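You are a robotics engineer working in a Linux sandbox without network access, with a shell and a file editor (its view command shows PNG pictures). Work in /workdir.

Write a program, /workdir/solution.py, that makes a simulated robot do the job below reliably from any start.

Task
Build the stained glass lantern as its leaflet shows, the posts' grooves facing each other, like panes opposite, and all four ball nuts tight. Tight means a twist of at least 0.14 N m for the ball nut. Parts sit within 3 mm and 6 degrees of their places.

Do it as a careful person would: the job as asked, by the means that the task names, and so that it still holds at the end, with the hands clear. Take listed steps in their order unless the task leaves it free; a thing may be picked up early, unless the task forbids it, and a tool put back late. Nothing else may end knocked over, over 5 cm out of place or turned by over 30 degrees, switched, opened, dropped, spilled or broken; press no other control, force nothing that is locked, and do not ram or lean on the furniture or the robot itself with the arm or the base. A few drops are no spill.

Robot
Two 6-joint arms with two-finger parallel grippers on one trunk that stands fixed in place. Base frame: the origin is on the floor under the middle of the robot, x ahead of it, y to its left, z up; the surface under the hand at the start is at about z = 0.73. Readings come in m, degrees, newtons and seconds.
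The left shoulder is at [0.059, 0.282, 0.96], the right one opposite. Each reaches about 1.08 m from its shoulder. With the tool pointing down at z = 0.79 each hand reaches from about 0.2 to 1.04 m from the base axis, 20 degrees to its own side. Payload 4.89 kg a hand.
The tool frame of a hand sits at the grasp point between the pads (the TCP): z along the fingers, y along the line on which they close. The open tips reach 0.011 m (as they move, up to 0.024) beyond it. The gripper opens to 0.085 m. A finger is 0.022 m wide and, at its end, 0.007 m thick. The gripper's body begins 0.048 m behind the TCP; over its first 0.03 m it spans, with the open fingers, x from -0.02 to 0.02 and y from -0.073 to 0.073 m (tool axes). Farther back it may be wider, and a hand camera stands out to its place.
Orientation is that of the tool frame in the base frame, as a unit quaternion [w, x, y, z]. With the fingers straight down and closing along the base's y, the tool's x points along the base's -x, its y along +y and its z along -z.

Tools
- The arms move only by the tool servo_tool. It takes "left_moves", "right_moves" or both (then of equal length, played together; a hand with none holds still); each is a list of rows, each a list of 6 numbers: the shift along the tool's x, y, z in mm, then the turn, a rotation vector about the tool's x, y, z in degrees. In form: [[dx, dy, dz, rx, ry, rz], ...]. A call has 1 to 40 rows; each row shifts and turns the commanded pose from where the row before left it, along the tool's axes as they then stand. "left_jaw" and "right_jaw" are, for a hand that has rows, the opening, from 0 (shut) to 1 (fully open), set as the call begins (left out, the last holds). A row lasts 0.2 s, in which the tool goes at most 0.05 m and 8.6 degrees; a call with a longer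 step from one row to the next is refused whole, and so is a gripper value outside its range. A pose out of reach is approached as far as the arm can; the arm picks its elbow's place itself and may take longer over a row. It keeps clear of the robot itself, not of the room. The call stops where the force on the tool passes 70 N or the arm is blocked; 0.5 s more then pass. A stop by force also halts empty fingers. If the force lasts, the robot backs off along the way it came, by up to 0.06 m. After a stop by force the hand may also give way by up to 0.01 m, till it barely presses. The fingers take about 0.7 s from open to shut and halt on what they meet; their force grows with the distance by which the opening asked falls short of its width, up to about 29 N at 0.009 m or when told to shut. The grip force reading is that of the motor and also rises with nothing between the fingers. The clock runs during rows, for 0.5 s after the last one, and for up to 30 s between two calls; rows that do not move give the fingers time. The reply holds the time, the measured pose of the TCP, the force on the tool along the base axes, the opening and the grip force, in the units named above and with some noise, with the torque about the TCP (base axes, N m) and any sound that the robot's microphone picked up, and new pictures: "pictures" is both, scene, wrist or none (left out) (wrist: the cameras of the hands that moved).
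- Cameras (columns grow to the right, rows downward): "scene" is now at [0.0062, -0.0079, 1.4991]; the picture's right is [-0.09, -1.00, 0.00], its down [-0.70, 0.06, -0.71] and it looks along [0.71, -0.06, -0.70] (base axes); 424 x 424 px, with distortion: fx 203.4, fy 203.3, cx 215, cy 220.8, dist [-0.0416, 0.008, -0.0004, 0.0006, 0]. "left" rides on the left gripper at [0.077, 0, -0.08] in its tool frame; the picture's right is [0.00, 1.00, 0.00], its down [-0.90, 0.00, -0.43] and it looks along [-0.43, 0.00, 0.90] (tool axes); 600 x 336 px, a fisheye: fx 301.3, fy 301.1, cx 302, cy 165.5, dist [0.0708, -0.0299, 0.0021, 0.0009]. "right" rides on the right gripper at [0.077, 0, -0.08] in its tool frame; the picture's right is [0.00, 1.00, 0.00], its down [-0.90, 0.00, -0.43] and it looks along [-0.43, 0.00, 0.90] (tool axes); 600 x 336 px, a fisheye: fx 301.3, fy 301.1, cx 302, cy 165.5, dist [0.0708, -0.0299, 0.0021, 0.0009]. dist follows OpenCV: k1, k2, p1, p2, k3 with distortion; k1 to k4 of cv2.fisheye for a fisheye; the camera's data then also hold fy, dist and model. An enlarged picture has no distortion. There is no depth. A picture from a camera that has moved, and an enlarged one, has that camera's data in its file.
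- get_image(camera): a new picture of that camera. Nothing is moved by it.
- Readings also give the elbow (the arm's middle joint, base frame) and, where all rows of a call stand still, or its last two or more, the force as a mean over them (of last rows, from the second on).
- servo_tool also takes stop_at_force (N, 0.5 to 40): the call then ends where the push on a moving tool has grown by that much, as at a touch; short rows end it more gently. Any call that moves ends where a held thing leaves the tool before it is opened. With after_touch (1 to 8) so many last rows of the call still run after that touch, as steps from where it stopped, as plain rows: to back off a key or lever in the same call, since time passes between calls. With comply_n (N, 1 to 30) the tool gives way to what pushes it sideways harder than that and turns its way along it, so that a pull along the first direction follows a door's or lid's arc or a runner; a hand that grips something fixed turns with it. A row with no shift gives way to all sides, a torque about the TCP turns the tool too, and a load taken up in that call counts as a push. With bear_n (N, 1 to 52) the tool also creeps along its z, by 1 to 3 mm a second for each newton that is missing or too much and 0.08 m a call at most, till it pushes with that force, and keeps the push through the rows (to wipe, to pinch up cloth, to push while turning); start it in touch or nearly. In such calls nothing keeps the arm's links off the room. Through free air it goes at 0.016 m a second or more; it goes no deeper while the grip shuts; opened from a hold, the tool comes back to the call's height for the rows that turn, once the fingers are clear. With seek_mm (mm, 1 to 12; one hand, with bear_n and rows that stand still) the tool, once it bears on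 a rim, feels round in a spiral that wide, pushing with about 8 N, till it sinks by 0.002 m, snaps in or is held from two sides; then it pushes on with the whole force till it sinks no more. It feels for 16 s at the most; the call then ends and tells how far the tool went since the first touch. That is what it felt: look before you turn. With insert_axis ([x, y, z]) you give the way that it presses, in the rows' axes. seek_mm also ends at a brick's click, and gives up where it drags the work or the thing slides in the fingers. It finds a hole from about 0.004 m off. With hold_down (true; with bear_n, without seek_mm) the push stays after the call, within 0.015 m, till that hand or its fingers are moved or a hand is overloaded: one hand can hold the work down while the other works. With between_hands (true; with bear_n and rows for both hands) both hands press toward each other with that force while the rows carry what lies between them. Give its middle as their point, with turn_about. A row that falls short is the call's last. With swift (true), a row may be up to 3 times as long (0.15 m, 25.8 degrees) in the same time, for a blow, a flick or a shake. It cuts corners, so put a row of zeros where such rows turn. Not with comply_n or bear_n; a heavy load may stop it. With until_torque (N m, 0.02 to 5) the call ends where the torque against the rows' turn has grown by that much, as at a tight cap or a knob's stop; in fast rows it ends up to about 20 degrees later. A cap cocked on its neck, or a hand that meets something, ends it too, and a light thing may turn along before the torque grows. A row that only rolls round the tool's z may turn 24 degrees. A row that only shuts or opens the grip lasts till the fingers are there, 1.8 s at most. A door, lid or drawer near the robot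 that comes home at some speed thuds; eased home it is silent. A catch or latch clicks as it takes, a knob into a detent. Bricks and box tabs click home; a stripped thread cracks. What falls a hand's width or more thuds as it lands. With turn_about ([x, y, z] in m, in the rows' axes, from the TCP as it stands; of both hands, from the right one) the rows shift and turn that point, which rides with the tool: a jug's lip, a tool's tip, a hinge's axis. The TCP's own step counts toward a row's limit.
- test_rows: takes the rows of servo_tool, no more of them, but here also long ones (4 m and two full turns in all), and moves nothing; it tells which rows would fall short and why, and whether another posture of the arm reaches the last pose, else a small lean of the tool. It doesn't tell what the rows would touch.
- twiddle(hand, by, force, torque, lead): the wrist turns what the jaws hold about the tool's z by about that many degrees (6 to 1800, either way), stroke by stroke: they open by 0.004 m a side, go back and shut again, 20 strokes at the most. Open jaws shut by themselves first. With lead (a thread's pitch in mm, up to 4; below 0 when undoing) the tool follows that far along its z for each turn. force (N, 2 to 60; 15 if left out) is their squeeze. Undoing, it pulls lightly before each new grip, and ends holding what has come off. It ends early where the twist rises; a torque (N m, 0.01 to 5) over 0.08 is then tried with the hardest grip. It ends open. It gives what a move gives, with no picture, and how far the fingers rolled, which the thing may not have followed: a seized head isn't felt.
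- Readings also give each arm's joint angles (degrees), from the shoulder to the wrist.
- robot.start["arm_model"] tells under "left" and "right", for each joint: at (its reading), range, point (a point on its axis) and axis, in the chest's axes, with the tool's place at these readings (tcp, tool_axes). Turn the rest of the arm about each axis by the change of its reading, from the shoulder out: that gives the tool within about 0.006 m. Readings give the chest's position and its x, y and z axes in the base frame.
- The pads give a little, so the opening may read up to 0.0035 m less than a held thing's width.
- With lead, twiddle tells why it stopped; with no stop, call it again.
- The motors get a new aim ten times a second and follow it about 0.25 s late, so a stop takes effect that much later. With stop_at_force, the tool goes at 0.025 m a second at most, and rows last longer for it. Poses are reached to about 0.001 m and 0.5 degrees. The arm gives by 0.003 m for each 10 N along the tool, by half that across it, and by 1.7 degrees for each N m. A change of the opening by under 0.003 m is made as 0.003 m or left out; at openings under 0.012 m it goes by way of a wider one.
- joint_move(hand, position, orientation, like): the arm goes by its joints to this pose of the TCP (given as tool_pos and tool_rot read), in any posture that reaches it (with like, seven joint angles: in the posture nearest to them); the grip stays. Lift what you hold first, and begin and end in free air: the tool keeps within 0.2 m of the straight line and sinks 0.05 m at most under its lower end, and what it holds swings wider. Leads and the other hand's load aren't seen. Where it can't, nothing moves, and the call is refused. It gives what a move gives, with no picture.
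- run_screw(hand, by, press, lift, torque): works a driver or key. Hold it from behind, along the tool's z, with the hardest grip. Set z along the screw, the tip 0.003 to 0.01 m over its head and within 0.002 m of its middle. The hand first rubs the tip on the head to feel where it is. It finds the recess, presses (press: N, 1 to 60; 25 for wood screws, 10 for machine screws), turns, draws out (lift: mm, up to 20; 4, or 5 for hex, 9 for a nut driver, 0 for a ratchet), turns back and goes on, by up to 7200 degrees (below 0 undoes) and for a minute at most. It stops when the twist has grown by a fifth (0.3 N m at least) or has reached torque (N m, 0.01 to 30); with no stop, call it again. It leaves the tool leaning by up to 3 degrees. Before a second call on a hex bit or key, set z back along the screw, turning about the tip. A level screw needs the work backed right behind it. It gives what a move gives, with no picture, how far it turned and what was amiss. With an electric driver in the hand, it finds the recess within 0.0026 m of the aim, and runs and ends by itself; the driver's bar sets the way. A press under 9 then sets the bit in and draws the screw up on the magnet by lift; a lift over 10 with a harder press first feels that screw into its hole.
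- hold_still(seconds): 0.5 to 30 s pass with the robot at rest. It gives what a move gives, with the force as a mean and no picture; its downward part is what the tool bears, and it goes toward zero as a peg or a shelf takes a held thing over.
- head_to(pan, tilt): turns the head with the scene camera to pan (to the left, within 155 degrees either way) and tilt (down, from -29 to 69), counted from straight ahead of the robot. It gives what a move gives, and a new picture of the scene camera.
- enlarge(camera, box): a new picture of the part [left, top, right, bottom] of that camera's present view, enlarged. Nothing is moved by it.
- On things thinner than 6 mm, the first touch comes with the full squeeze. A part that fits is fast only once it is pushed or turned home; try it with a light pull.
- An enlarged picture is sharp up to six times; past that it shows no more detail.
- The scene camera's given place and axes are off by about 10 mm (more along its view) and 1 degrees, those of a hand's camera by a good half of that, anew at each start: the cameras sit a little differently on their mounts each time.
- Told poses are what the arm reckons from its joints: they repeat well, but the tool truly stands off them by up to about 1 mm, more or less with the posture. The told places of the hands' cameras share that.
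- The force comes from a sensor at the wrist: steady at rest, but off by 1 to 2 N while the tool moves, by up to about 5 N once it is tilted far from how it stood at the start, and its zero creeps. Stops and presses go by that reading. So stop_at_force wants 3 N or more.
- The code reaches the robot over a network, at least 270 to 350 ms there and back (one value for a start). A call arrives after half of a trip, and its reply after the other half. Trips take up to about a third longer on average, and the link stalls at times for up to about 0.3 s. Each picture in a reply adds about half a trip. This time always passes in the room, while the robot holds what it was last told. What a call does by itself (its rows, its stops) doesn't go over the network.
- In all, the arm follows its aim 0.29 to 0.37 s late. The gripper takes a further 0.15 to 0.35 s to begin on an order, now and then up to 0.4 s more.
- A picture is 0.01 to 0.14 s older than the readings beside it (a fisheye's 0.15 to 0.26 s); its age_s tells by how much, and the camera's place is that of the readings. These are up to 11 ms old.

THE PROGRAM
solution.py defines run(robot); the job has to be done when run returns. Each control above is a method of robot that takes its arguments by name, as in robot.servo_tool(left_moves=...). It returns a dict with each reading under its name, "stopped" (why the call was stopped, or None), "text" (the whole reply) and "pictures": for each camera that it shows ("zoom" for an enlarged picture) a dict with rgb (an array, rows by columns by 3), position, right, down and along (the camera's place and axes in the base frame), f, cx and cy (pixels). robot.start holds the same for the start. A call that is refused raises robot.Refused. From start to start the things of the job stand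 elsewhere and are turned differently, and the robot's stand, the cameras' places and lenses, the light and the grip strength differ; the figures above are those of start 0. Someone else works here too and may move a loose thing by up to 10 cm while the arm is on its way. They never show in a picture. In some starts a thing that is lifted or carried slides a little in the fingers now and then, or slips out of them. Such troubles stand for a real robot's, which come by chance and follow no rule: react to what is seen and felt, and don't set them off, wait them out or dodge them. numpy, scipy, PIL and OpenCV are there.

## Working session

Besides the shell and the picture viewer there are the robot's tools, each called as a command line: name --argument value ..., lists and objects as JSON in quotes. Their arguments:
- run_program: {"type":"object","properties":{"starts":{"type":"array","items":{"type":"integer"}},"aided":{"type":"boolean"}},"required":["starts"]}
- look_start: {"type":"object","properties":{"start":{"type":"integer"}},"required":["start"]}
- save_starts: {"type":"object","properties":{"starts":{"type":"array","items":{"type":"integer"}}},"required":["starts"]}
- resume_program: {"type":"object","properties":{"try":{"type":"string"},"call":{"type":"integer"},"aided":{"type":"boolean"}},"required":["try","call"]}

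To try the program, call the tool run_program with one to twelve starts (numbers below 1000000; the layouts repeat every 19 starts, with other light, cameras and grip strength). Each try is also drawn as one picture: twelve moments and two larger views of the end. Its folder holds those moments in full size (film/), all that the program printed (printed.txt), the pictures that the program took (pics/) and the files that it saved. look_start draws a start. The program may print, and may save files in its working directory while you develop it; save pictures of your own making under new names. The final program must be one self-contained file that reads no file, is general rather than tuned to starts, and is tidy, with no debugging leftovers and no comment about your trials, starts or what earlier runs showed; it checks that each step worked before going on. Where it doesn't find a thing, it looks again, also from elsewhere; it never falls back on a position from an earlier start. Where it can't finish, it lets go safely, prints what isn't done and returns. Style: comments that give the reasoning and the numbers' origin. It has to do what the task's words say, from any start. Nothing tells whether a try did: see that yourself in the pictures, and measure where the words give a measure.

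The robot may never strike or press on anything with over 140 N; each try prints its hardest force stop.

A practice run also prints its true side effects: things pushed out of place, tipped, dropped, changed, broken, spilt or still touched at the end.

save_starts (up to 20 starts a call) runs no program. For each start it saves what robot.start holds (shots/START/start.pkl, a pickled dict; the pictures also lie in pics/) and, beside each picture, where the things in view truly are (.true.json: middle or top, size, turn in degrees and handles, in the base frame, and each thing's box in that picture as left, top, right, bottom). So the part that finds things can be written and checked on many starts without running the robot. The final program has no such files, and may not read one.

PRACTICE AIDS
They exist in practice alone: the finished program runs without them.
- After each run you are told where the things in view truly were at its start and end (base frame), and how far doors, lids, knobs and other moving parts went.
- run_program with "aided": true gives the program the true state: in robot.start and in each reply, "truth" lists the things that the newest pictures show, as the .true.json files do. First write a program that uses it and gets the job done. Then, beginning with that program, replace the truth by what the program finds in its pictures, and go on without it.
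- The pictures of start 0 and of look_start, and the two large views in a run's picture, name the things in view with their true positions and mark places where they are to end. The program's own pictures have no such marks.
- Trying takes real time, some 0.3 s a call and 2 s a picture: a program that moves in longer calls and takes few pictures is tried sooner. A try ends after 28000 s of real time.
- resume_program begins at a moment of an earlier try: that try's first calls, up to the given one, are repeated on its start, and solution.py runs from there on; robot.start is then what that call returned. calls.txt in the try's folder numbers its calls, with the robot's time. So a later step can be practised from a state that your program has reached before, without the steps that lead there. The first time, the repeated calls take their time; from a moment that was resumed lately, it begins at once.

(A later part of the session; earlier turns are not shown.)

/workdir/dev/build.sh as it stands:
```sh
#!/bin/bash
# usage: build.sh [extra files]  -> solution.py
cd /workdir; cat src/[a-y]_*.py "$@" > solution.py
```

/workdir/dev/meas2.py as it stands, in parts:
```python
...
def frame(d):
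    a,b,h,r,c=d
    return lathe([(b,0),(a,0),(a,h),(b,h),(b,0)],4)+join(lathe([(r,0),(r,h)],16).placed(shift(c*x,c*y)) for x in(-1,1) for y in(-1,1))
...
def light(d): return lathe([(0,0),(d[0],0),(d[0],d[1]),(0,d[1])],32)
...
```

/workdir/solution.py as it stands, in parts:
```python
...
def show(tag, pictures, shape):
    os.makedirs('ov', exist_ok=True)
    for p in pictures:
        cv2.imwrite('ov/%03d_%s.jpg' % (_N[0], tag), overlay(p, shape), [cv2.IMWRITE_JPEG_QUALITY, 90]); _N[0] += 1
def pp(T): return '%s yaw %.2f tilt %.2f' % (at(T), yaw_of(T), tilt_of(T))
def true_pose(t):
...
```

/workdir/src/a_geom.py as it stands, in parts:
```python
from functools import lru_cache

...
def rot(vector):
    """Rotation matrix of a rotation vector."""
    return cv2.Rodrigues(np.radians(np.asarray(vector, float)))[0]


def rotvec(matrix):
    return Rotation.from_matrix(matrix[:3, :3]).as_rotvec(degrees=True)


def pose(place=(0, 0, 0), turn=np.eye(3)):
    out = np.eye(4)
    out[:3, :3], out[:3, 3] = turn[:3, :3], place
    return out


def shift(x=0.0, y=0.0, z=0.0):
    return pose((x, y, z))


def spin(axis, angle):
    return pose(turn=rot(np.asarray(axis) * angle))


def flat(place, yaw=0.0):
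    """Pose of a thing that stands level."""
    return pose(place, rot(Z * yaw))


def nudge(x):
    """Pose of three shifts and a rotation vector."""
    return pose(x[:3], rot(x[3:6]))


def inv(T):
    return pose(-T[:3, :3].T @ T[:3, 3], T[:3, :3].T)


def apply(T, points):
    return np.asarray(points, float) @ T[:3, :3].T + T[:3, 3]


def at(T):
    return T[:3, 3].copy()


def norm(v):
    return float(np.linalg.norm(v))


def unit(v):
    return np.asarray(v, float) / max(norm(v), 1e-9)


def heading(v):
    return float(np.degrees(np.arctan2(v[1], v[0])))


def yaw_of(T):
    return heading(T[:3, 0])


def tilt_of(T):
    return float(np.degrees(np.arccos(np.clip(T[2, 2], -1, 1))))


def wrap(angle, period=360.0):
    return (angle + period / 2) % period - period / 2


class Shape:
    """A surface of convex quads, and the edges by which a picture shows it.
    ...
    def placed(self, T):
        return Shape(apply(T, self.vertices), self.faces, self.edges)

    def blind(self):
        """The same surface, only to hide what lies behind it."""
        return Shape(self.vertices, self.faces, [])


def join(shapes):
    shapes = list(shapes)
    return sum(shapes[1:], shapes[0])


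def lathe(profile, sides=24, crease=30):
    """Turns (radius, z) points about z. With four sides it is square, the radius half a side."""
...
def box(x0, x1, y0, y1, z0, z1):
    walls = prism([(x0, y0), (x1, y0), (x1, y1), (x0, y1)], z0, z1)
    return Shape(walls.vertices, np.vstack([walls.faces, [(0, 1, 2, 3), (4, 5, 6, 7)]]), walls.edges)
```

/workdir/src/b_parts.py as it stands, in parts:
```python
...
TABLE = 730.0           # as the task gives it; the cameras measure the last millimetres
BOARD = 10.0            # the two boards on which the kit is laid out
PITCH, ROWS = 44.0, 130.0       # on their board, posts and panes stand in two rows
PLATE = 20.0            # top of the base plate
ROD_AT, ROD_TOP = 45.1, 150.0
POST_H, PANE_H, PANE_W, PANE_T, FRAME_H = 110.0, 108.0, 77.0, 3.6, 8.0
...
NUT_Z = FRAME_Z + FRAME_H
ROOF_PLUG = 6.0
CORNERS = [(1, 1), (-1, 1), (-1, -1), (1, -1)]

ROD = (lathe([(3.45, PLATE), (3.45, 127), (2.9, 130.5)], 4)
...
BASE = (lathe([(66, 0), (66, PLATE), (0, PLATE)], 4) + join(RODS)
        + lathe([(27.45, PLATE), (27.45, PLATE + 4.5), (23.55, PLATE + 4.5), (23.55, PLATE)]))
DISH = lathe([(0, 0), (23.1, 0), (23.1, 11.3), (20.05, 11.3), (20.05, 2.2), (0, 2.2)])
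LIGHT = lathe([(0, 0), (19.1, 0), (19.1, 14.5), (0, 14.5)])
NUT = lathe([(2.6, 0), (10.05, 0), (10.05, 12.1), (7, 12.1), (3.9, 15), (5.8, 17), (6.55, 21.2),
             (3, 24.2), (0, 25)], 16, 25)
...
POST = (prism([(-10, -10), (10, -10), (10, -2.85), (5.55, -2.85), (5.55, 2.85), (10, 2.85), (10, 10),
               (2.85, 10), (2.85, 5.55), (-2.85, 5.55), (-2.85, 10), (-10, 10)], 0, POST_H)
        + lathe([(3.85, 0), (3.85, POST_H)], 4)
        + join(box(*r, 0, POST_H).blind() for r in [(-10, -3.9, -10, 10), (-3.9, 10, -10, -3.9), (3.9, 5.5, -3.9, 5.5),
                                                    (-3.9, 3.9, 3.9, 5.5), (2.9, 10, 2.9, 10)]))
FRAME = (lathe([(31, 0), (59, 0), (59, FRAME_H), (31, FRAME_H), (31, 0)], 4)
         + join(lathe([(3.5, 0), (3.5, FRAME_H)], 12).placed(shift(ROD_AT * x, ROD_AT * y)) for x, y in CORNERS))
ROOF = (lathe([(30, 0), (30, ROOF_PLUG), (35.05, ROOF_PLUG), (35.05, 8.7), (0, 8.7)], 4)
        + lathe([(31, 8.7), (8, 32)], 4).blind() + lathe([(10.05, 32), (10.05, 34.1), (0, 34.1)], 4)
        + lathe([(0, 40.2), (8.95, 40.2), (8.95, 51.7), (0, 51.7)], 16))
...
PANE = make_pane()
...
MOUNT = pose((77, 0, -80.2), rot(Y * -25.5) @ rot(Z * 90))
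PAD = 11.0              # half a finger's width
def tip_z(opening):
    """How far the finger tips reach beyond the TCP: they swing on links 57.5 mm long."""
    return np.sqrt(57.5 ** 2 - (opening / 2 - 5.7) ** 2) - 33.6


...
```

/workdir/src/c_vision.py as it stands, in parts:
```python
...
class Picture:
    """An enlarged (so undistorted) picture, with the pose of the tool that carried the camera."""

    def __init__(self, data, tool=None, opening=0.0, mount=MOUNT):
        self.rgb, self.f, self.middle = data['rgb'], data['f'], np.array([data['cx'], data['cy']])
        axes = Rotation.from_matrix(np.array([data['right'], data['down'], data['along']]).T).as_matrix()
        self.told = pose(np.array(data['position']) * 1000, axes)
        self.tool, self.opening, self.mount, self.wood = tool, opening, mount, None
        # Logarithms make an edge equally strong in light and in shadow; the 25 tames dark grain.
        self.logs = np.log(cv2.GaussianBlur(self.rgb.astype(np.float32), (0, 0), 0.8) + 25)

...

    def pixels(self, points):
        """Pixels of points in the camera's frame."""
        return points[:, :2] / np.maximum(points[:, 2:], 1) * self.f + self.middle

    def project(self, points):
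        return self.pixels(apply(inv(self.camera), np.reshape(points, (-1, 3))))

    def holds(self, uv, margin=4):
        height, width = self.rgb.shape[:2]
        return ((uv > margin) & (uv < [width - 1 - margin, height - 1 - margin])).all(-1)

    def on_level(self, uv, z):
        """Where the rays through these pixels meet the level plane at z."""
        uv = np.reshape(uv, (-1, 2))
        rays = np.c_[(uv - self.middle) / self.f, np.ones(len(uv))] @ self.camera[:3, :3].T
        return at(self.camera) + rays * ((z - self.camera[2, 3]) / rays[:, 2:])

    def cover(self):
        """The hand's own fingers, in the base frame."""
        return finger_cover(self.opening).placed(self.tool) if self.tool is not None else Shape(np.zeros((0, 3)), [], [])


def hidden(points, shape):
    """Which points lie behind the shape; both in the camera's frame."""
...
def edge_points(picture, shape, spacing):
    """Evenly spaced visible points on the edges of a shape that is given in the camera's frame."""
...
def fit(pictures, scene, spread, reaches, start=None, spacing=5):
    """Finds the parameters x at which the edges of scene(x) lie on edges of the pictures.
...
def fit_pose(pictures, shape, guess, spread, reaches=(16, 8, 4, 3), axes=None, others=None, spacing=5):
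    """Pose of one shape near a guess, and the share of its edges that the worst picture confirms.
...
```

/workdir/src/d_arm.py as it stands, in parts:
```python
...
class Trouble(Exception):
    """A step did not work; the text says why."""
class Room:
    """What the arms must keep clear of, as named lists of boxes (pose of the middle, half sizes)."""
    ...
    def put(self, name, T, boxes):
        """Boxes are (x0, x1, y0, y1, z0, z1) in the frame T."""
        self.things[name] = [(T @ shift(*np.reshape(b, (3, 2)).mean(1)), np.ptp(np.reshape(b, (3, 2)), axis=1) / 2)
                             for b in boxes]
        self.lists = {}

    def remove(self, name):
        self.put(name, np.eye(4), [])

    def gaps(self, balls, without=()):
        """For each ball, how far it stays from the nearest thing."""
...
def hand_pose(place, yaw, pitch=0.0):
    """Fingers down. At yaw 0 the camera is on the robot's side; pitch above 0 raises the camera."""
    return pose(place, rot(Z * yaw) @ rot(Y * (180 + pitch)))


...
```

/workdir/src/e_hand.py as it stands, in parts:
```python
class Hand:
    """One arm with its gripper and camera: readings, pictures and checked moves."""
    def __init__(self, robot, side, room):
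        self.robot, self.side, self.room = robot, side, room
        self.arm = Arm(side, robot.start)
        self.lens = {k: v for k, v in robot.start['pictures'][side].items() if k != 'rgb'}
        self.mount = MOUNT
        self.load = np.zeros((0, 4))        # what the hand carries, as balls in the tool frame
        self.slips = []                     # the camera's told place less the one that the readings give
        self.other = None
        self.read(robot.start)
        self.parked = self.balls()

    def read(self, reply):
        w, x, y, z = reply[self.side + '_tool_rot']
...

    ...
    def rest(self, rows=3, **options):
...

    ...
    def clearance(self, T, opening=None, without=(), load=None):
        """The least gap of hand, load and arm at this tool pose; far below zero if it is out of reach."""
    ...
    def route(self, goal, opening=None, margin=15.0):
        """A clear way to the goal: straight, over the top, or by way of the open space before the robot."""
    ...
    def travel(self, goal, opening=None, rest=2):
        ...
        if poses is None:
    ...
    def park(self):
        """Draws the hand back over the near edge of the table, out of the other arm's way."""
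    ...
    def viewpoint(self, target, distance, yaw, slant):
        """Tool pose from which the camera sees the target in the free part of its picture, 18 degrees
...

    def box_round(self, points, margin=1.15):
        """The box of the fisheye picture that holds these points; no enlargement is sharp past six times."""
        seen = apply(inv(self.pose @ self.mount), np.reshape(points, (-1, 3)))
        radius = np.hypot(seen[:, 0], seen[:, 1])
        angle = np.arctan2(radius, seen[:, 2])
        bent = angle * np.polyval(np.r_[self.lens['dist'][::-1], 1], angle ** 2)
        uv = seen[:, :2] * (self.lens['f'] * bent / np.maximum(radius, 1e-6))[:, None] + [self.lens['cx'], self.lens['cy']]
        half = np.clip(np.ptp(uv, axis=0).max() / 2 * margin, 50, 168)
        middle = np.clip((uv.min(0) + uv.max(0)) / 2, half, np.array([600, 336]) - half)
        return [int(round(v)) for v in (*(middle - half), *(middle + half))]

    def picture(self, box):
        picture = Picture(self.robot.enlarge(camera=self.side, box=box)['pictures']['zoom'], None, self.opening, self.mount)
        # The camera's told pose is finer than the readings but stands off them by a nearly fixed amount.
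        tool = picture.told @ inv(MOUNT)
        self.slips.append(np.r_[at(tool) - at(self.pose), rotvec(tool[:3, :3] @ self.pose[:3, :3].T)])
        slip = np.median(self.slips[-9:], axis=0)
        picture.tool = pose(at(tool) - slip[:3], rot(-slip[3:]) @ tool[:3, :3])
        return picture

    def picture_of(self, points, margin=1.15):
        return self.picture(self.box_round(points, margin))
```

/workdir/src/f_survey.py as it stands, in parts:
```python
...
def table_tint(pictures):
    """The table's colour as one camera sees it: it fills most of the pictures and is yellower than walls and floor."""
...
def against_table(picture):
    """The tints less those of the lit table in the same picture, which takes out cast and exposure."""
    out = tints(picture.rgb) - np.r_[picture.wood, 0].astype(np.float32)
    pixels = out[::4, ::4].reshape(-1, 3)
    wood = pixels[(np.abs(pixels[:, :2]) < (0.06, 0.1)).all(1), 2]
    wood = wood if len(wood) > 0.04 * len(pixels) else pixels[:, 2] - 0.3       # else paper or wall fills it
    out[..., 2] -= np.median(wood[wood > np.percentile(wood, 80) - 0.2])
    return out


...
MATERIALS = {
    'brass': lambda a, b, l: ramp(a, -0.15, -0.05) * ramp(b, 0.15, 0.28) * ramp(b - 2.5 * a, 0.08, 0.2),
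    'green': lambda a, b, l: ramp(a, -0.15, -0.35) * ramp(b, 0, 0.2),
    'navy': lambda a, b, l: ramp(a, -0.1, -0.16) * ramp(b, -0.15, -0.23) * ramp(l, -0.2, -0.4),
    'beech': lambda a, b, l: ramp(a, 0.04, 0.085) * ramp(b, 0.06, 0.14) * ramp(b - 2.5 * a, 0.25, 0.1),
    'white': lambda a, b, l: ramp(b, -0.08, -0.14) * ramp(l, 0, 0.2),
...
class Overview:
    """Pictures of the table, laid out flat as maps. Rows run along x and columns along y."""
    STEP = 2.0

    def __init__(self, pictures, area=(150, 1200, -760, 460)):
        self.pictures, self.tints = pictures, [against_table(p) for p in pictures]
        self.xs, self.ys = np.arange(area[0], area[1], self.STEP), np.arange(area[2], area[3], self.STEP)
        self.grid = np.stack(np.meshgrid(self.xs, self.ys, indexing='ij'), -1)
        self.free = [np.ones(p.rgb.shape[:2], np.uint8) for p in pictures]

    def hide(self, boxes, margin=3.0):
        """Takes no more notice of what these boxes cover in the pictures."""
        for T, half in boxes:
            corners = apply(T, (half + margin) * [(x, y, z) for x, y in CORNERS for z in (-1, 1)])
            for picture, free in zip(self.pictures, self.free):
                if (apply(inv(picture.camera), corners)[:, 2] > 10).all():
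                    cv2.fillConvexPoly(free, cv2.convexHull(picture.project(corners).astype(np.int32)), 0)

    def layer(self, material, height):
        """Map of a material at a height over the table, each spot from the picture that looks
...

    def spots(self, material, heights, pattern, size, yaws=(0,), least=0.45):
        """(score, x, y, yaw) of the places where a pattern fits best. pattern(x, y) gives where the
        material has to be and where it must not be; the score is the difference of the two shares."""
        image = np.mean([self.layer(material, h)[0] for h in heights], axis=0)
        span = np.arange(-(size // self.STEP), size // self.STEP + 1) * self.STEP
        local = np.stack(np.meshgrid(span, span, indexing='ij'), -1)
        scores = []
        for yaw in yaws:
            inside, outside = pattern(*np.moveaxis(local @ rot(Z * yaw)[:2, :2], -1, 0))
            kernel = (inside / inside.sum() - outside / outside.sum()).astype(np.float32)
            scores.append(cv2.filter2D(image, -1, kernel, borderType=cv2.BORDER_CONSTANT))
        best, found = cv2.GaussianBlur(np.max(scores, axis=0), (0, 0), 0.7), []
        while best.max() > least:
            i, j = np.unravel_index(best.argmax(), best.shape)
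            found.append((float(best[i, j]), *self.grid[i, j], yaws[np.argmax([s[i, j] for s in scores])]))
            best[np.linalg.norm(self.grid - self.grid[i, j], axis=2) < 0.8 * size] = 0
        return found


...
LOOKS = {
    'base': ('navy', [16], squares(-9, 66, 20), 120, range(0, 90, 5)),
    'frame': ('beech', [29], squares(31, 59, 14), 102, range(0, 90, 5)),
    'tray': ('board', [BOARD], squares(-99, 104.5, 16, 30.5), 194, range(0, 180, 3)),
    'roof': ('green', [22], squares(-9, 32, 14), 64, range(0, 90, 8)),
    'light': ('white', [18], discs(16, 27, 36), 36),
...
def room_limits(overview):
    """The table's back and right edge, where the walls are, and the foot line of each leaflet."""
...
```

```bash
cd /workdir; cat > src/g_kinds.py <<'EOF'


# ---------------------------------------------------------------- the parts, and how to hold them

def grasp(width, tips, yaw, lean=0.0, place=(0, 0)):
    """Tool pose in a part's frame, with the lower corner of the finger tips at the height tips."""
    tips += PAD * abs(np.sin(np.radians(lean)))
    return hand_pose((*place, tips), yaw, lean) @ shift(z=-tip_z(width))


def round_boxes(radius, height):
    """Three boxes that together hold a cylinder closely."""
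    return [(-a * radius, a * radius, -b * radius, b * radius, 0, height) for a, b in ((1, 0.45), (0.8, 0.8), (0.45, 1))]


class Kind:
    """What is known of one kind of part.

    boxes: its bulk. skin: the part of its surface that shows the colour by which it is found.
    width, tips, places: it is pinched across this width, with the finger tips at this height, at one
    of these (x, y, yaw). leans: how far the hand may lean in a grasp that only brings it into the open.
    """

    def __init__(self, shape, boxes, width, tips, places, skin=None, leans=(), gap=14.0):
        self.shape, self.boxes, self.width, self.skin, self.gap = shape, boxes, width, skin or shape, gap
        self.height = shape.vertices[:, 2].max()
        self.middle = (self.skin.vertices.max(0) + self.skin.vertices.min(0)) / 2
        self.grasps = [grasp(width, tips, yaw, 0, (x, y)) for x, y, yaw in places]
        self.leaning = [grasp(width, low, yaw, s * lean, (x, y)) for x, y, yaw in places
                        for lean, low in leans for s in (-1, 1)]
        self.balls = np.vstack([self.fill(np.reshape(b, (3, 2))) for b in boxes])

    @staticmethod
    def fill(bounds):
        radius = min(np.ptp(bounds, axis=1).min() / 2, 10)
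        lines = [np.linspace(a + radius, b - radius, int((b - a - 2 * radius) / 16 + 1.99)) for a, b in bounds]
        return np.array([(x, y, z, radius) for x in lines[0] for y in lines[1] for z in lines[2]])


ALL_ROUND = [(0, 0, yaw) for yaw in range(0, 360, 15)]
SQUARE = [(0, 0, yaw) for yaw in range(0, 360, 90)]
BARS = [(45 * np.sin(np.radians(k)) * s, -45 * np.cos(np.radians(k)) * s, k) for k in range(0, 360, 90) for s in (-1, 1)]
KINDS = {
    # The base is only slid, by its ring.
    'base': Kind(BASE, [(-66, 66, -66, 66, 0, PLATE)]
                 + [(x * ROD_AT - 3.5, x * ROD_AT + 3.5, y * ROD_AT - 3.5, y * ROD_AT + 3.5, 0, ROD_TOP) for x, y in CORNERS],
                 55, PLATE + 1, ALL_ROUND),
    # The tips have to end above the ring, 4.5 mm high, that takes the dish, and above the dish that takes the light.
    'dish': Kind(DISH, round_boxes(23, 11.3), 46.2, 5.0, ALL_ROUND, leans=[(12, 1.5), (22, 1.5), (32, 1.2)]),
    'light': Kind(LIGHT, round_boxes(19, 16), 38.2, 7.5, ALL_ROUND, lathe([(19.1, 14.5), (0, 14.5)]),
                  leans=[(12, 2), (22, 2), (32, 2)]),
    'post': Kind(POST, [(-10, 10, -10, 10, 0, POST_H)], 20, POST_H - 27, SQUARE, gap=10),
    'pane': Kind(PANE, [(-PANE_W / 2, PANE_W / 2, -2, 2, 0, PANE_H)], PANE_T, PANE_H - 28, SQUARE[::2]),
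    'frame': Kind(FRAME, [(-59, 59, -59, -31, 0, FRAME_H), (-59, 59, 31, 59, 0, FRAME_H), (-59, -31, -31, 31, 0, FRAME_H),
                          (31, 59, -31, 31, 0, FRAME_H)], 28, 0.8, BARS),
    'nut': Kind(NUT, round_boxes(10, 12) + [(-6, 6, -6, 6, 12, 25)], 20, 2.0, ALL_ROUND, leans=[(12, 1.5), (22, 1.2)]),
    'roof': Kind(ROOF, [(-35, 35, -35, 35, 0, 12), (-22, 22, -22, 22, 12, 24), (-10, 10, -10, 10, 24, 52)], 17.9, 37, ALL_ROUND,
                 lathe([(31, 8.7), (8, 32)], 4), leans=[(12, 36), (22, 35.5), (32, 35)]),
}


class Part:
    def __init__(self, kind, name):
        self.type, self.kind, self.name = kind, KINDS[kind], name
        self.pose = None        # where it is, or was last seen
        self.held = None        # its pose in the tool frame, while it is in a hand
        self.seat = None        # its pose in the frame of the base, once it is built in
        self.pattern = None     # of a pane

    def outline(self, T=None):
        """Corners of its boxes in the base frame."""
        corners = [(x, y, z) for b in self.kind.boxes for x in b[:2] for y in b[2:4] for z in b[4:]]
        return apply(self.pose if T is None else T, corners)


# ---------------------------------------------------------------- measuring a part in close pictures

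def in_colour(picture, material):
    """The picture with nothing in it but how much each pixel looks like the material."""
    out = copy(picture)
    out.logs = np.dstack([cv2.GaussianBlur(MATERIALS[material](*cv2.split(against_table(picture))), (0, 0), 2)] * 3)
    return out


def agreement(picture, shape):
    """For a picture from in_colour: its share inside the shape's outline less that in a band round it."""
    mask = np.zeros(picture.logs[::3, ::3].shape[:2], np.uint8)
    for quad in np.round(picture.project(shape.vertices)[shape.faces] / 3).astype(np.int32):
        cv2.fillConvexPoly(mask, quad, 1)
    if mask.sum() < 20:
        return 0.0
    side = int(np.sqrt(mask.sum()) / 6) * 2 + 1
    band = cv2.dilate(mask, np.ones((side, side), np.uint8)) > mask
    share = picture.logs[::3, ::3, 0]
    return float(share[mask > 0].mean() - (share[band].mean() if band.any() else 0))


def crossing(pictures, points):
    """The point nearest to the rays from each camera through its point."""
    across = [np.eye(3) - np.outer(*[unit(point - at(p.camera))] * 2) for p, point in zip(pictures, points)]
    return np.linalg.lstsq(sum(across), sum(A @ point for A, point in zip(across, points)), rcond=None)[0]


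def attitudes(part, yaw):
    """The ways in which a small part may lie: flat, or tilted on a board's edge; a nut mostly on its side."""
    tilts = {'nut': [(90, 20), (68, 30), (112, 30), (20, 60)], 'frame': [(10, 90)]}.get(part.type, [(18, 45)])
    return [rot(Z * yaw)] + [rot(rot(Z * way) @ Y * tilt) @ rot(Z * yaw) for tilt, step in tilts for way in range(0, 360, step)]


def measure_small(part, pictures, others):
    """Pose of a low part from pictures that show it near where it is expected, and how sure that is."""
    material, heights, pattern, size, yaws = LOOKS[part.type]
    near, kind, points = apply(part.pose, part.kind.middle), part.kind, []
    for picture in pictures:
        view = Overview([picture], near, size + 25, 1.0)
        found = [s for s in view.spots(material, [near[2] - TABLE], pattern, size, yaws, 0.3) if norm(s[1:3] - near[:2]) < 22]
        if not found:
            return part.pose, 0.0
        points.append(np.r_[found[0][1:3], near[2]])
    middle = crossing(pictures, points)
    middle[2] = np.clip(middle[2], near[2] - 12, near[2] + 12)
    plain = [in_colour(p, material) for p in pictures]

    def score(T):
        return min(agreement(p, kind.skin.placed(T)) for p in plain)
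    guesses = sorted((pose(middle - R @ kind.middle, R) for R in attitudes(part, found[0][3])), key=score, reverse=True)
    fits = [fit_pose(plain, kind.skin, T, (3, 3, 4, 10, 10, 10), (24, 12, 6), shift(*middle), others, 8)[0]
            for T in guesses[:6]]
    if part.type == 'nut':          # polished brass has too many edges of its own
        best = max(fits, key=score)
        return best, score(best)
    level = pose(middle - kind.middle, rot(Z * found[0][3]))
    return max((fit_pose(pictures, kind.shape, T, (2, 2, 3, 6, 6, 4), (16, 8, 4, 3), shift(*middle), others)
                for T in sorted(fits, key=score)[-3:] + [level]), key=lambda r: r[1])


def measure_post(part, pictures, others):
    """A standing post: its four turns differ by the notches in its top."""
    top = Shape(POST.vertices, POST.faces, POST.edges[(POST.vertices[POST.edges[:, :2], 2] > 1).all(1)])
    bar = lathe([(10, 0), (10, POST_H), (0, POST_H)], 4) + lathe([(3.85, POST_H - 0.1), (3.85, POST_H)], 4)
    T = max((fit_pose(pictures, bar, shift(x, y) @ part.pose, (3, 3, 1, 0.3, 0.3, 4), (24, 12, 6), others=others, spacing=8)
             for x, y in [(0, 0), (3, 0), (-3, 0), (0, 3), (0, -3)]), key=lambda r: r[1])[0]
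    T = max((fit_pose(pictures, top, T @ spin(Z, k), (0.3, 0.3, 0.5, 0.01, 0.01, 1), (4, 3), spacing=3)
             for k in range(0, 360, 90)), key=lambda r: r[1])[0]
    return fit_pose(pictures, POST, T, (0.5, 0.5, 1, 0.3, 0.3, 1), (6, 4, 3), others=others)


def measure_pane(part, pictures, others):
    """A pane in its slot, where it leans to one side or the other."""
    return max((fit_pose(pictures, PANE, part.pose @ shift(x) @ spin(X, lean), (3, 2, 1, 1.5, 0.3, 2), (20, 10, 5, 3),
                         part.pose, others) for lean in (-2.5, 0, 2.5) for x in (-3, 3)), key=lambda r: r[1])


def pane_pattern(part, pictures, others):
    """Tulip panes are mostly yellow and red, diamond panes white and blue."""
    face = apply(part.pose, [(x, 0, z) for x in range(-30, 31, 5) for z in range(25, 101, 5)])
    yellow = []
    for picture in pictures:
        if abs(unit(at(picture.camera) - face.mean(0)) @ part.pose[:3, 1]) > 0.12:
            view = inv(picture.camera)
            uv = picture.project(face)
            uv = uv[picture.holds(uv) & ~hidden(apply(view, face), (picture.cover() + others).placed(view))].astype(int)
            yellow += list(against_table(picture)[uv[:, 1], uv[:, 0], 1])
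    return None if len(yellow) < 30 else 'tulip' if np.mean(yellow) > 0.05 else 'diamond'
EOF
cat > src/h_scene.py <<'EOF'


# ---------------------------------------------------------------- knowing the table

class Bench:
    """The two hands, the parts, and where everything is."""

    def __init__(self, robot):
        self.robot, self.room = robot, Room()
        self.left, self.right = Hand(robot, 'left', self.room), Hand(robot, 'right', self.room)
        self.left.other, self.right.other = self.right, self.left
        self.active = self.left
        self.base, self.dish, self.light, self.frame, self.roof = (
            Part(kind, kind) for kind in ('base', 'dish', 'light', 'frame', 'roof'))
        self.posts, self.panes, self.nuts = ([Part(kind, f'{kind} {n}') for n in (1, 2, 3, 4)] for kind in ('post', 'pane', 'nut'))
        self.parts = [self.base, self.dish, self.light, *self.posts, *self.panes, self.frame, *self.nuts, self.roof]
        self.overview = None

    def use(self, hand):
        """Only one arm is over the table at a time."""
        if self.active is not hand:
            self.active.park()
            self.active = hand
        return hand

    def lay(self, part, T):
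        """Notes where a part is. What is built in goes along with the base."""
        part.pose = T
        self.room.put(part.name, T, part.kind.boxes)
        for other in self.parts if part is self.base else ():
            if other.seat is not None:
                self.lay(other, T @ other.seat)

    def around(self, part, reach=170):
        """The bulk of the other parts near this one, which may hide some of it."""
        return join([NOTHING] + [box(*b).placed(p.pose).blind() for p in self.parts for b in p.kind.boxes
                                 if p is not part and p.pose is not None and p.held is None and p.seat is None
                                 and norm(at(p.pose) - at(part.pose)) < reach])

    def lantern(self):
        """The base and what is built in, in the base's frame. Glass and polished brass only hide things."""
        shapes = [BASE]
        for part in self.parts:
            if part.seat is not None:
                clear = part.type in ('dish', 'post', 'frame')
                shapes += [part.kind.shape.placed(part.seat)] if clear else [box(*b).placed(part.seat).blind()
                                                                             for b in part.kind.boxes]
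        return join(shapes)

    # ---- the first look

    def scan(self, hand, y, rows=((930, 25), (650, 10), (370, 0))):
        """Pictures of a strip of the table, 750 mm wide, from a height that clears all but the walls."""
        pictures = []
        for x, slant in rows:
            self.use(hand).travel(hand.viewpoint(np.array([x, y, TABLE]), 430 / np.cos(np.radians(slant)), 0, slant), 85)
            pictures += [hand.picture([left, 0, left + 220, 220]) for left in (85, 295)]
        hand.wood = table_tint(pictures) if hand.wood is None else hand.wood
        return pictures

    def survey(self):
        self.left.park()
        self.active = self.right
        pictures = self.scan(self.right, -290)
        pictures += self.scan(self.left, 140)
        self.note_room(Overview(pictures), 15)
        if not self.spot(self.base, self.tidy(Overview(pictures))):
            self.search(self.left, self.base)
        # Nothing else is known yet, so the hands keep above the height of the tallest part.
        self.room.put('unknown', shift(z=TABLE), [(200, 1200, -800, 800, 0, 165)])
        for hand in (self.left, self.right):
            self.calibrate(self.use(hand))
        self.room.remove('unknown')
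        self.overview = Overview(pictures)
        self.note_room(self.overview, 3)
        view = self.tidy(Overview(pictures))
        self.note_rack(view)
        for part in (self.frame, self.roof, self.dish, self.light, *self.nuts):
            self.spot(part, self.tidy(view))
        self.note_tray()

    def note_room(self, view, margin):
        back, right, sheets = room_limits(view)
        self.room.put('walls', np.eye(4), [(back - margin, 2000, -1500, 1500, 0, 2000), (-500, 2000, -1500, right + margin, 0, 2000)])
        for n in range(3):
            self.room.remove(f'leaflet {n}')
        for n, (T, half) in enumerate(sheets[:3]):
            # A leaflet leans back from its foot, on a stand.
            self.room.put(f'leaflet {n}', T, [(LEAFLET_LEAN * z - margin, 250, -half - margin, half + margin, z, z + 80)
                                              for z in (0, 80, 160, 240)])

    def note_rack(self, view):
        for attempt in range(3):
            found = view.spots(*LOOKS['rack'], least=0.35)
            if found:
                break
            view = self.tidy(Overview(self.scan(self.left, (220, 60)[attempt % 2], ((800, 10), (600, 0), (420, 0)))))
        else:
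            raise Trouble('the posts were not found')
        _, x, y, yaw = found[0]
        rack = flat((x, y, TABLE + BOARD), yaw)
        # The panes stand on that side of the posts on which their board goes on.
        board = view.layer('board', BOARD)[0]
        rack = max((rack, rack @ spin(Z, 180)), key=lambda T: board[np.linalg.norm(view.grid - apply(T, (60, 0, 0))[:2], axis=2) < 22].mean())
        self.room.put('rack', rack, [(-33, 215, -97, 97, -BOARD, 0)])
        for k, (post, pane) in enumerate(zip(self.posts, self.panes)):
            self.lay(post, rack @ shift(0, (k - 1.5) * PITCH))
            self.lay(pane, rack @ shift(ROWS, (k - 1.5) * PITCH))
        # All that stands beyond the rack belongs to someone else.
        edge = apply(rack, [(x, y, 0) for x in (-33, 215) for y in (-97, 97)])[:, 1].max()
        self.room.put('other kit', shift(z=TABLE), [(200, 1200, edge + 35, 900, 0, 160)])

    def note_tray(self):
        if self.frame.pose is not None:
            view = Overview(self.overview.pictures, at(self.frame.pose), 300, 2.0)
            for _, x, y, yaw in view.spots(*LOOKS['tray'], least=0.3)[:1]:
                self.room.put('tray', flat((x, y, TABLE), yaw), [(-135, 135, -104.5, 104.5, 0, BOARD)])

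    def calibrate(self, hand):
        """Finds how the camera sits on its hand: only the true mount makes all views of the base agree."""
        pictures = []
        for yaw, slant in ((0, 25), (60, 0), (130, 25), (0, -5), (-70, 25), (-140, 5)):
            hand.look(apply(self.base.pose, (0, 0, 50)), 290, yaw, slant, 30)
            pictures.append(hand.picture_of(self.base.outline(), 1.3))
        covers = [p.cover() for p in pictures]

        def scene(x):
            base = BASE.placed(self.base.pose @ nudge(x[6:]))
            return [(base + cover).placed(inv(p.tool @ MOUNT @ nudge(x[:6]))) for p, cover in zip(pictures, covers)]
        spread = (10, 10, 12, 0.6, 0.6, 0.6, 12, 12, 2, 0.2, 0.2, 4)
        x, quality = fit(pictures, scene, spread, (60, 40, 24, 12, 6, 3, 3), spacing=7)
        if np.median(quality) < 0.6:
            raise Trouble(f'the {hand.side} camera could not be calibrated')
        hand.mount = MOUNT @ nudge(x[:6])
        self.lay(self.base, self.base.pose @ nudge(x[6:]))
        hand.table = self.base.pose[2, 3]

    # ---- finding one part

    def tidy(self, view, but=None):
        """Hides all in an overview that is known, except the boards and one part."""
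        for name, boxes in self.room.things.items():
            if name not in ('table', 'trunk', 'walls', 'tray', 'rack', 'unknown', but and but.name):
                view.hide(boxes)
        return view

    def spot(self, part, view):
        """Looks for a part in an overview; of several like it, takes the one nearest to where it was."""
        material, heights, pattern, size, yaws = LOOKS[part.type]
        found = view.spots(material, heights, pattern, size, yaws)
        found = [s for s in found if s[0] > 0.8 * found[0][0]]
        if found:
            _, x, y, yaw = found[0] if part.pose is None else min(found, key=lambda s: norm(s[1:3] - at(part.pose)[:2]))
            z = TABLE + (heights[0] - part.kind.middle[2] if part.type not in ('base', 'post') else 0)
            self.lay(part, flat((x, y, z), yaw))
        return bool(found)

    def search(self, hand, part):
        """Looks for a part round where it was last seen, then over the whole table from other places."""
        if part.pose is not None:
            near = at(part.pose) * [1, 1, 0] + Z * TABLE
            hand.look(near, 400, hand.yaw(), 10, 85)
            pictures = [hand.picture([left, 0, left + 300, 300]) for left in (60, 240)]
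            if self.spot(part, self.tidy(Overview(pictures, near, 260), part)):
                return
        for y in (-280, -60, 160):
            if self.spot(part, self.tidy(Overview(self.scan(hand, y, ((900, 20), (700, 0), (520, 0), (340, 0)))), part)):
                return
        raise Trouble(f'the {part.name} was not found')

    def locate(self, hand, part):
        """Measures a loose part in two close views, a quarter turn apart."""
        for attempt in range(4):
            if part.pose is None or attempt % 2:
                self.search(hand, part)
            tall = part.type in ('post', 'pane')
            target = apply(part.pose, part.kind.middle + Z * 35 * tall)
            distance = 240 if tall or part.type == 'frame' else 200
            yaw = yaw_of(part.pose) if part.type == 'pane' else hand.yaw() + 40 * attempt
            pictures = []
            for yaws in ((yaw, yaw + 180), (yaw - 90, yaw + 90)):
                hand.look(target, distance, min(yaws, key=lambda a: abs(wrap(a - hand.yaw() / 2))), 20, 85,
                          (part.name,), [p.camera for p in pictures])
                pictures.append(hand.picture_of(np.vstack([part.outline() + step for step in (*np.eye(3) * 12, *np.eye(3) * -12)])))
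            others = self.around(part)
            T, quality = {'post': measure_post, 'pane': measure_pane}.get(part.type, measure_small)(part, pictures, others)
            if quality > 0.5:
                self.lay(part, T)
                if part.type == 'pane':
                    part.pattern = pane_pattern(part, pictures, others) or part.pattern
                return
        raise Trouble(f'the {part.name} was not recognised')
EOF
python3 - <<'EOF'
p='/workdir/src/f_survey.py'; s=open(p).read()
s=s.replace('''    STEP = 2.0

    def __init__(self, pictures, area=(150, 1200, -760, 460)):
        self.pictures, self.tints = pictures, [against_table(p) for p in pictures]
        self.xs, self.ys = np.arange(area[0], area[1], self.STEP), np.arange(area[2], area[3], self.STEP)
''','''
    def __init__(self, pictures, middle=(680, -150), reach=610, step=2.0):
        self.pictures, self.tints, self.step = pictures, [against_table(p) for p in pictures], step
        self.xs, self.ys = (np.arange(m - reach, m + reach, step) for m in middle[:2])
''').replace('.STEP','.step').replace("np.r_[picture.wood, 0]","np.r_[picture.hand.wood, 0]")
s=s.replace('''                if (apply(inv(picture.camera), corners)[:, 2] > 10).all():
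                    cv2.fillConvexPoly(free, cv2.convexHull(picture.project(corners).astype(np.int32)), 0)''','''                uv = np.clip(picture.project(corners), -3e4, 3e4)
                cv2.fillConvexPoly(free, cv2.convexHull(uv.astype(np.int32)), 0)''')
open(p,'w').write(s)
p='/workdir/src/c_vision.py'; s=open(p).read()
a=s.index('    def __init__(self, data'); b=s.index('    def pixels')
s=s[:a]+'''    def __init__(self, data, hand):
        self.rgb, self.f, self.middle = data['rgb'], data['f'], np.array([data['cx'], data['cy']])
        axes = Rotation.from_matrix(np.array([data['right'], data['down'], data['along']]).T).as_matrix()
        self.tool = pose(np.array(data['position']) * 1000, axes) @ inv(MOUNT)
        self.hand, self.opening = hand, hand.opening
        # Logarithms make an edge equally strong in light and in shadow; the 25 tames dark grain.
        self.logs = np.log(cv2.GaussianBlur(self.rgb.astype(np.float32), (0, 0), 0.8) + 25)

    @property
    def camera(self):
        return self.tool @ self.hand.mount

'''+s[b:]
a=s.index('    def on_level'); b=s.index('    def cover'); s=s[:a]+s[b:]
s=s.replace(" if self.tool is not None else Shape(np.zeros((0, 3)), [], [])","")
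open(p,'w').write(s)
p='/workdir/src/a_geom.py'; s=open(p).read()
s=s.replace("from functools","from copy import copy\nfrom functools").replace("def join(","NOTHING = Shape(np.zeros((0, 3)), [], [])\n\n\ndef join(")
open(p,'w').write(s)
p='/workdir/src/b_parts.py'; s=open(p).read()
s=s.replace("ROOF_PLUG = 6.0\n","ROOF_PLUG = 6.0\nLEAFLET_LEAN = 0.15     # mm back for each mm up, at the least\n")
open(p,'w').write(s)
p='/workdir/src/e_hand.py'; s=open(p).read()
s=s.replace("        self.mount = MOUNT\n","        self.mount = MOUNT\n        self.wood = None                    # the table's colour in this camera\n        self.table = TABLE                  # the table's height as this arm reckons\n")
a=s.index('    def picture(self'); b=s.index('    def picture_of')
s=s[:a]+'''    def picture(self, box):
        picture = Picture(self.robot.enlarge(camera=self.side, box=box)['pictures']['zoom'], self)
        # The camera's told pose is finer than the readings but stands off them by a nearly fixed amount.
        tool = picture.tool
        self.slips.append(np.r_[at(tool) - at(self.pose), rotvec(tool @ inv(self.pose))])
        slip = np.median(self.slips[-9:], axis=0)
        picture.tool = pose(at(tool) - slip[:3], rot(-slip[3:]) @ tool[:3, :3])
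        return picture

'''+s[b:]
s=s.replace('''    def box_round(''','''    def yaw(self):
        return heading(-self.pose[:3, 0])

    def look(self, target, distance, yaw, slant, opening, through=None, taken=()):
        """Goes to a free viewpoint as near to the wish as can be. With through (names that do not count)
        nothing may stand in the line of sight; taken are camera poses from which the view has to differ."""
        options = sorted(((abs(turn) / 30 + abs(tip) / 12 + far * 8, distance * (1 + far), yaw + turn, slant + tip)
                          for turn in range(-180, 180, 20) for tip in (0, -12, 12, -24, 24) for far in (0, 0.25, 0.6)))
        for _, *view in options:
            T = self.viewpoint(target, *view)
            ray = at(T @ self.mount) - target
            sight = np.array([(*(target + unit(ray) * d), 9) for d in range(22, 200, 12)])
            if (any(unit(ray) @ unit(at(camera) - target) > np.cos(np.radians(20)) for camera in taken)
                    or through is not None and self.room.gaps(sight, through + ('tray', 'rack')).min() < 0):
                continue
            if self.clearance(T, max(opening, self.opening)) > 18 and self.route(T, opening):
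                return self.travel(T, None if len(self.load) else opening, 3)
        raise Trouble(f'the {self.side} hand has no place to look from')

    def box_round(''')
open(p,'w').write(s)
EOF
cat > dev/hook.py <<'EOF'


# ================================================================ development only
import pickle, os, time as _time, sys
np.set_printoptions(precision=2, suppress=True, linewidth=170)
_N = [0]; _LOG = []
def log(*a):
    with open('log.txt', 'a') as f: print(*a, file=f)
def overlay(pic, shape):
    im = (255 * (pic.rgb[..., ::-1] / 255.) ** 0.75).astype(np.uint8).copy()
    uv = edge_points(pic, (shape + pic.cover()).placed(inv(pic.camera)), 5)[3]
    for u, v in uv: cv2.circle(im, (int(round(u * 8)), int(round(v * 8))), 6, (255, 0, 255), -1, cv2.LINE_AA, 3)
    return im
def show(tag, pictures, shape):
    os.makedirs('ov', exist_ok=True)
    for p in pictures:
        cv2.imwrite('ov/%03d_%s.jpg' % (_N[0], tag.replace(' ', '')), overlay(p, shape), [cv2.IMWRITE_JPEG_QUALITY, 88]); _N[0] += 1
def pp(T): return '%s yaw %.2f tilt %.2f' % (at(T), yaw_of(T), tilt_of(T))
class HandStub:
    def __init__(s, h): s.mount, s.wood, s.side, s.table = h.mount, h.wood, h.side, h.table
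def _getstate(p):
    d = dict(p.__dict__); d.pop('logs'); d['rgb'] = cv2.imencode('.jpg', p.rgb, [cv2.IMWRITE_JPEG_QUALITY, 98, cv2.IMWRITE_JPEG_SAMPLING_FACTOR, cv2.IMWRITE_JPEG_SAMPLING_FACTOR_444])[1]; d['hand'] = HandStub(p.hand); return d
def _setstate(p, d):
    p.__dict__.update(d); p.rgb = cv2.imdecode(p.rgb, 1); p.logs = np.log(cv2.GaussianBlur(p.rgb.astype(np.float32), (0, 0), 0.8) + 25)
def freeze(o):
    """plain data, so that it can be loaded outside of this module"""
    if isinstance(o, Picture): d = _getstate(o); d['hand'] = d['hand'].__dict__; return ('Picture', d)
    if isinstance(o, Shape): return ('Shape', o.__dict__)
    if isinstance(o, Part): return ('Part', {k: v for k, v in o.__dict__.items() if k != 'kind'})
    if isinstance(o, (list, tuple)): return ('list', [freeze(x) for x in o])
    return ('raw', o)
def thaw(t):
    k, d = t
    if k == 'Picture':
        p = Picture.__new__(Picture); h = HandStub.__new__(HandStub); h.__dict__.update(d['hand']); _setstate(p, dict(d, hand=h)); return p
    if k == 'Shape': return Shape(**d)
    if k == 'Part': p = Part(d['type'], d['name']); p.__dict__.update(d); return p
    return [thaw(x) for x in d] if k == 'list' else d
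def dump(tag, *things):
    os.makedirs('data', exist_ok=True); _LOG.append(tag)
    pickle.dump(freeze(things), open('data/%03d_%s.pkl' % (len(_LOG), tag.replace(' ', '')), 'wb'))
def _wrap_measure(name):
    f = globals()[name]
    def g(part, pictures, others):
        dump('m_' + part.name, part, pictures, others); t = _time.time()
        T, q = f(part, pictures, others)
        log('measure', part.name, pp(T), 'q %.2f' % q, 'moved', at(T) - at(part.pose), '%.1fs' % (_time.time() - t)); show(part.name, pictures, part.kind.shape.placed(T))
        return T, q
    globals()[name] = g
def install():
    for n in ('measure_small', 'measure_post', 'measure_pane'): _wrap_measure(n)
    f0 = fit
    def g(pictures, scene, spread, reaches, start=None, spacing=5):
        x, q = f0(pictures, scene, spread, reaches, start, spacing)
        if len(spread) >= 12: log('calib', x, q); dump('calib', pictures, _B[0].base.pose)
        return x, q
    globals()['fit'] = g
    s0 = Bench.scan
    def scan(self, *a):
        P = s0(self, *a); dump('scan', P); return P
    Bench.scan = scan
    i0 = Bench.__init__
    def init(self, robot): i0(self, robot); _B.append(self)
    Bench.__init__ = init
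_B = []
EOF
cat > dev/load.py <<'EOF'
import glob,pickle,sys
for f in sorted(glob.glob('/workdir/src/[a-y]_*.py'))+['/workdir/dev/hook.py']: exec(compile(open(f).read(),f,'exec'))
sys.path.insert(0,'/workdir/dev')
from mont import mont
from truth import truth
def load(f): return thaw(pickle.load(open(f,'rb')))
def bright(im): return (255*(im[...,::-1]/255.)**0.75).astype(np.uint8).copy()
EOF
cat > dev/t4.py <<'EOF'
def run(robot):
    install(); b=Bench(robot); b.survey()
    for p in b.parts: log(p.name, p.pose is not None and pp(p.pose))
    log({k:[(at(T).round(),h) for T,h in v][:1] for k,v in b.room.things.items() if k in('tray','rack','leaflet 0','leaflet 1','walls','other kit')})
    for h,parts in ((b.right,[b.dish,b.light,b.frame,b.roof,*b.nuts]),(b.left,b.posts+b.panes)):
        b.use(h)
        for p in parts:
            try: b.locate(h,p); log(p.name,p.pattern)
            except Trouble as t: log('TROUBLE',t)
        P=[]
        for w in (10,30,55):
            h.look(np.array([500,-100,730.]),300,0,10,w); h.rest(4); P.append(h.picture([190,110,410,330]))
        dump('pads',P)
EOF
dev/build.sh dev/hook.py dev/t4.py; python3 -c "import solution"
```

```text
(no output)
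```

run_program --starts '[9]'

```text
start 9: the program crashed; ended at 99 s after 45 calls; force stops 0; side effects: none; picture: runs/010_start9/film.png
truly, at the start (base frame, m): lantern base middle [0.569, -0.041, 0.805], turned -11.0 degrees; candle dish middle [0.573, -0.445, 0.736], turned -147.0 degrees; tea light middle [0.605, -0.366, 0.744], turned -18.0 degrees; grooved corner post middle [0.527, 0.265, 0.795], turned 163.0 degrees; grooved corner post middle [0.514, 0.223, 0.795], turned 73.0 degrees; grooved corner post middle [0.502, 0.18, 0.795], turned -107.0 degrees; grooved corner post middle [0.489, 0.138, 0.795], turned 73.0 degrees; tulip pane middle [0.652, 0.229, 0.794], turned 163.0 degrees; diamond pane middle [0.614, 0.103, 0.794], turned 163.0 degrees; tulip pane middle [0.639, 0.187, 0.794], turned 163.0 degrees; diamond pane middle [0.627, 0.145, 0.794], turned 163.0 degrees; top frame middle [0.633, -0.207, 0.756], turned 90.0 degrees; lantern roof middle [0.422, -0.344, 0.764], turned 168.0 degrees; ball nut middle [0.423, -0.023, 0.74], turned 156.0 degrees; ball nut middle [0.721, -0.126, 0.74], turned -106.0 degrees; ball nut middle [0.72, -0.322, 0.74], turned 22.0 degrees
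truly, at the end (base frame, m): lantern base middle [0.569, -0.041, 0.805], turned -11.0 degrees; candle dish middle [0.573, -0.445, 0.736], turned -147.0 degrees; tea light middle [0.605, -0.366, 0.744], turned -18.0 degrees; grooved corner post middle [0.527, 0.265, 0.795], turned 163.0 degrees; grooved corner post middle [0.514, 0.223, 0.795], turned 73.0 degrees; grooved corner post middle [0.502, 0.18, 0.795], turned -107.0 degrees; grooved corner post middle [0.489, 0.138, 0.795], turned 73.0 degrees; tulip pane middle [0.652, 0.229, 0.794], turned 163.0 degrees; diamond pane middle [0.614, 0.103, 0.794], turned 163.0 degrees; tulip pane middle [0.639, 0.187, 0.794], turned 163.0 degrees; diamond pane middle [0.627, 0.145, 0.794], turned 163.0 degrees; top frame middle [0.633, -0.207, 0.756], turned 90.0 degrees; lantern roof middle [0.422, -0.344, 0.764], turned 168.0 degrees; ball nut middle [0.423, -0.023, 0.74], turned 156.0 degrees; ball nut middle [0.721, -0.126, 0.74], turned -106.0 degrees; ball nut middle [0.72, -0.322, 0.74], turned 22.0 degrees
Traceback (most recent call last):
  File "solution.py", line 1273, in run
    install(); b=Bench(robot); b.survey()
                               ~~~~~~~~^^
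  File "solution.py", line 1093, in survey
    self.spot(part, self.tidy(view))
    ~~~~~~~~~^^^^^^^^^^^^^^^^^^^^^^^
  File "solution.py", line 1163, in spot
    material, heights, pattern, size, yaws = LOOKS[part.type]
    ^^^^^^^^^^^^^^^^^^^^^^^^^^^^^^^^^^^^^^
ValueError: not enough values to unpack (expected 5, got 4)
```

```bash
cd /workdir; cat $(ls -d runs/*/ | tail -1)log.txt
```

```text
calib [ 3.69 -2.72 -5.18  0.12 -0.18 -0.04  1.51  3.52  1.84 -0.1   0.06 -0.88] [0.89 0.91 0.87 0.91 0.9  0.89]
calib [-3.83  2.18 -8.73  0.09  0.28  0.12  2.05 -0.38 -0.56  0.04 -0.14 -0.02] [0.88 0.9  0.86 0.91 0.86 0.91]
```

```bash
cd /workdir; sed -i -E "s/(discs\([0-9, ]+\), [0-9]+)\),/\1, [0]),/; s/size, yaws=\(0,\), least/size, yaws, least/" src/f_survey.py; grep -n "discs(" src/f_survey.py; dev/build.sh dev/hook.py dev/t4.py; python3 -m pyflakes solution.py 2>/dev/null | head
```

```text
98:def discs(inner, gap, outer):
120:    'light': ('white', [18], discs(16, 27, 36), 36, [0]),
121:    'dish': ('brass', [12], discs(21, 28, 36), 36, [0]),
122:    'nut': ('brass', [13], discs(9, 17, 24), 24, [0]),
124:    'post': ('beech', [20, 45, 70, 95, 116], discs(9, 17, 26), 26, [0]),
```

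run_program --starts '[9]'

```text
start 9: the program crashed; ended at 264 s after 118 calls; force stops 0; side effects: none; picture: runs/011_start9/film.png
truly, at the start (base frame, m): lantern base middle [0.569, -0.041, 0.805], turned -11.0 degrees; candle dish middle [0.573, -0.445, 0.736], turned -147.0 degrees; tea light middle [0.605, -0.366, 0.744], turned -18.0 degrees; grooved corner post middle [0.527, 0.265, 0.795], turned 163.0 degrees; grooved corner post middle [0.514, 0.223, 0.795], turned 73.0 degrees; grooved corner post middle [0.502, 0.18, 0.795], turned -107.0 degrees; grooved corner post middle [0.489, 0.138, 0.795], turned 73.0 degrees; tulip pane middle [0.652, 0.229, 0.794], turned 163.0 degrees; diamond pane middle [0.614, 0.103, 0.794], turned 163.0 degrees; tulip pane middle [0.639, 0.187, 0.794], turned 163.0 degrees; diamond pane middle [0.627, 0.145, 0.794], turned 163.0 degrees; top frame middle [0.633, -0.207, 0.756], turned 90.0 degrees; lantern roof middle [0.422, -0.344, 0.764], turned 168.0 degrees; ball nut middle [0.423, -0.023, 0.74], turned 156.0 degrees; ball nut middle [0.721, -0.126, 0.74], turned -106.0 degrees; ball nut middle [0.72, -0.322, 0.74], turned 22.0 degrees
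truly, at the end (base frame, m): lantern base middle [0.569, -0.041, 0.805], turned -11.0 degrees; candle dish middle [0.573, -0.445, 0.736], turned -147.0 degrees; tea light middle [0.605, -0.366, 0.744], turned -18.0 degrees; grooved corner post middle [0.527, 0.265, 0.795], turned 163.0 degrees; grooved corner post middle [0.514, 0.223, 0.795], turned 73.0 degrees; grooved corner post middle [0.502, 0.18, 0.795], turned -107.0 degrees; grooved corner post middle [0.489, 0.138, 0.795], turned 73.0 degrees; tulip pane middle [0.652, 0.229, 0.794], turned 163.0 degrees; diamond pane middle [0.614, 0.103, 0.794], turned 163.0 degrees; tulip pane middle [0.639, 0.187, 0.794], turned 163.0 degrees; diamond pane middle [0.627, 0.145, 0.794], turned 163.0 degrees; top frame middle [0.633, -0.207, 0.756], turned 90.0 degrees; lantern roof middle [0.422, -0.344, 0.764], turned 168.0 degrees; ball nut middle [0.423, -0.023, 0.74], turned 156.0 degrees; ball nut middle [0.721, -0.126, 0.74], turned -106.0 degrees; ball nut middle [0.72, -0.322, 0.74], turned 22.0 degrees
Traceback (most recent call last):
  File "solution.py", line 1279, in run
    try: b.locate(h,p); log(p.name,p.pattern)
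         ~~~~~~~~^^^^^
  File "solution.py", line 1189, in locate
    self.search(hand, part)
    ~~~~~~~~~~~^^^^^^^^^^^^
  File "solution.py", line 1178, in search
    if self.spot(part, self.tidy(Overview(pictures, near, 260), part)):
       ~~~~~~~~~^^^^^^^^^^^^^^^^^^^^^^^^^^^^^^^^^^^^^^^^^^^^^^^^^^^^^^
  File "solution.py", line 1163, in spot
    material, heights, pattern, size, yaws = LOOKS[part.type]
                                             ~~~~~^^^^^^^^^^^
KeyError: 'pane'
```

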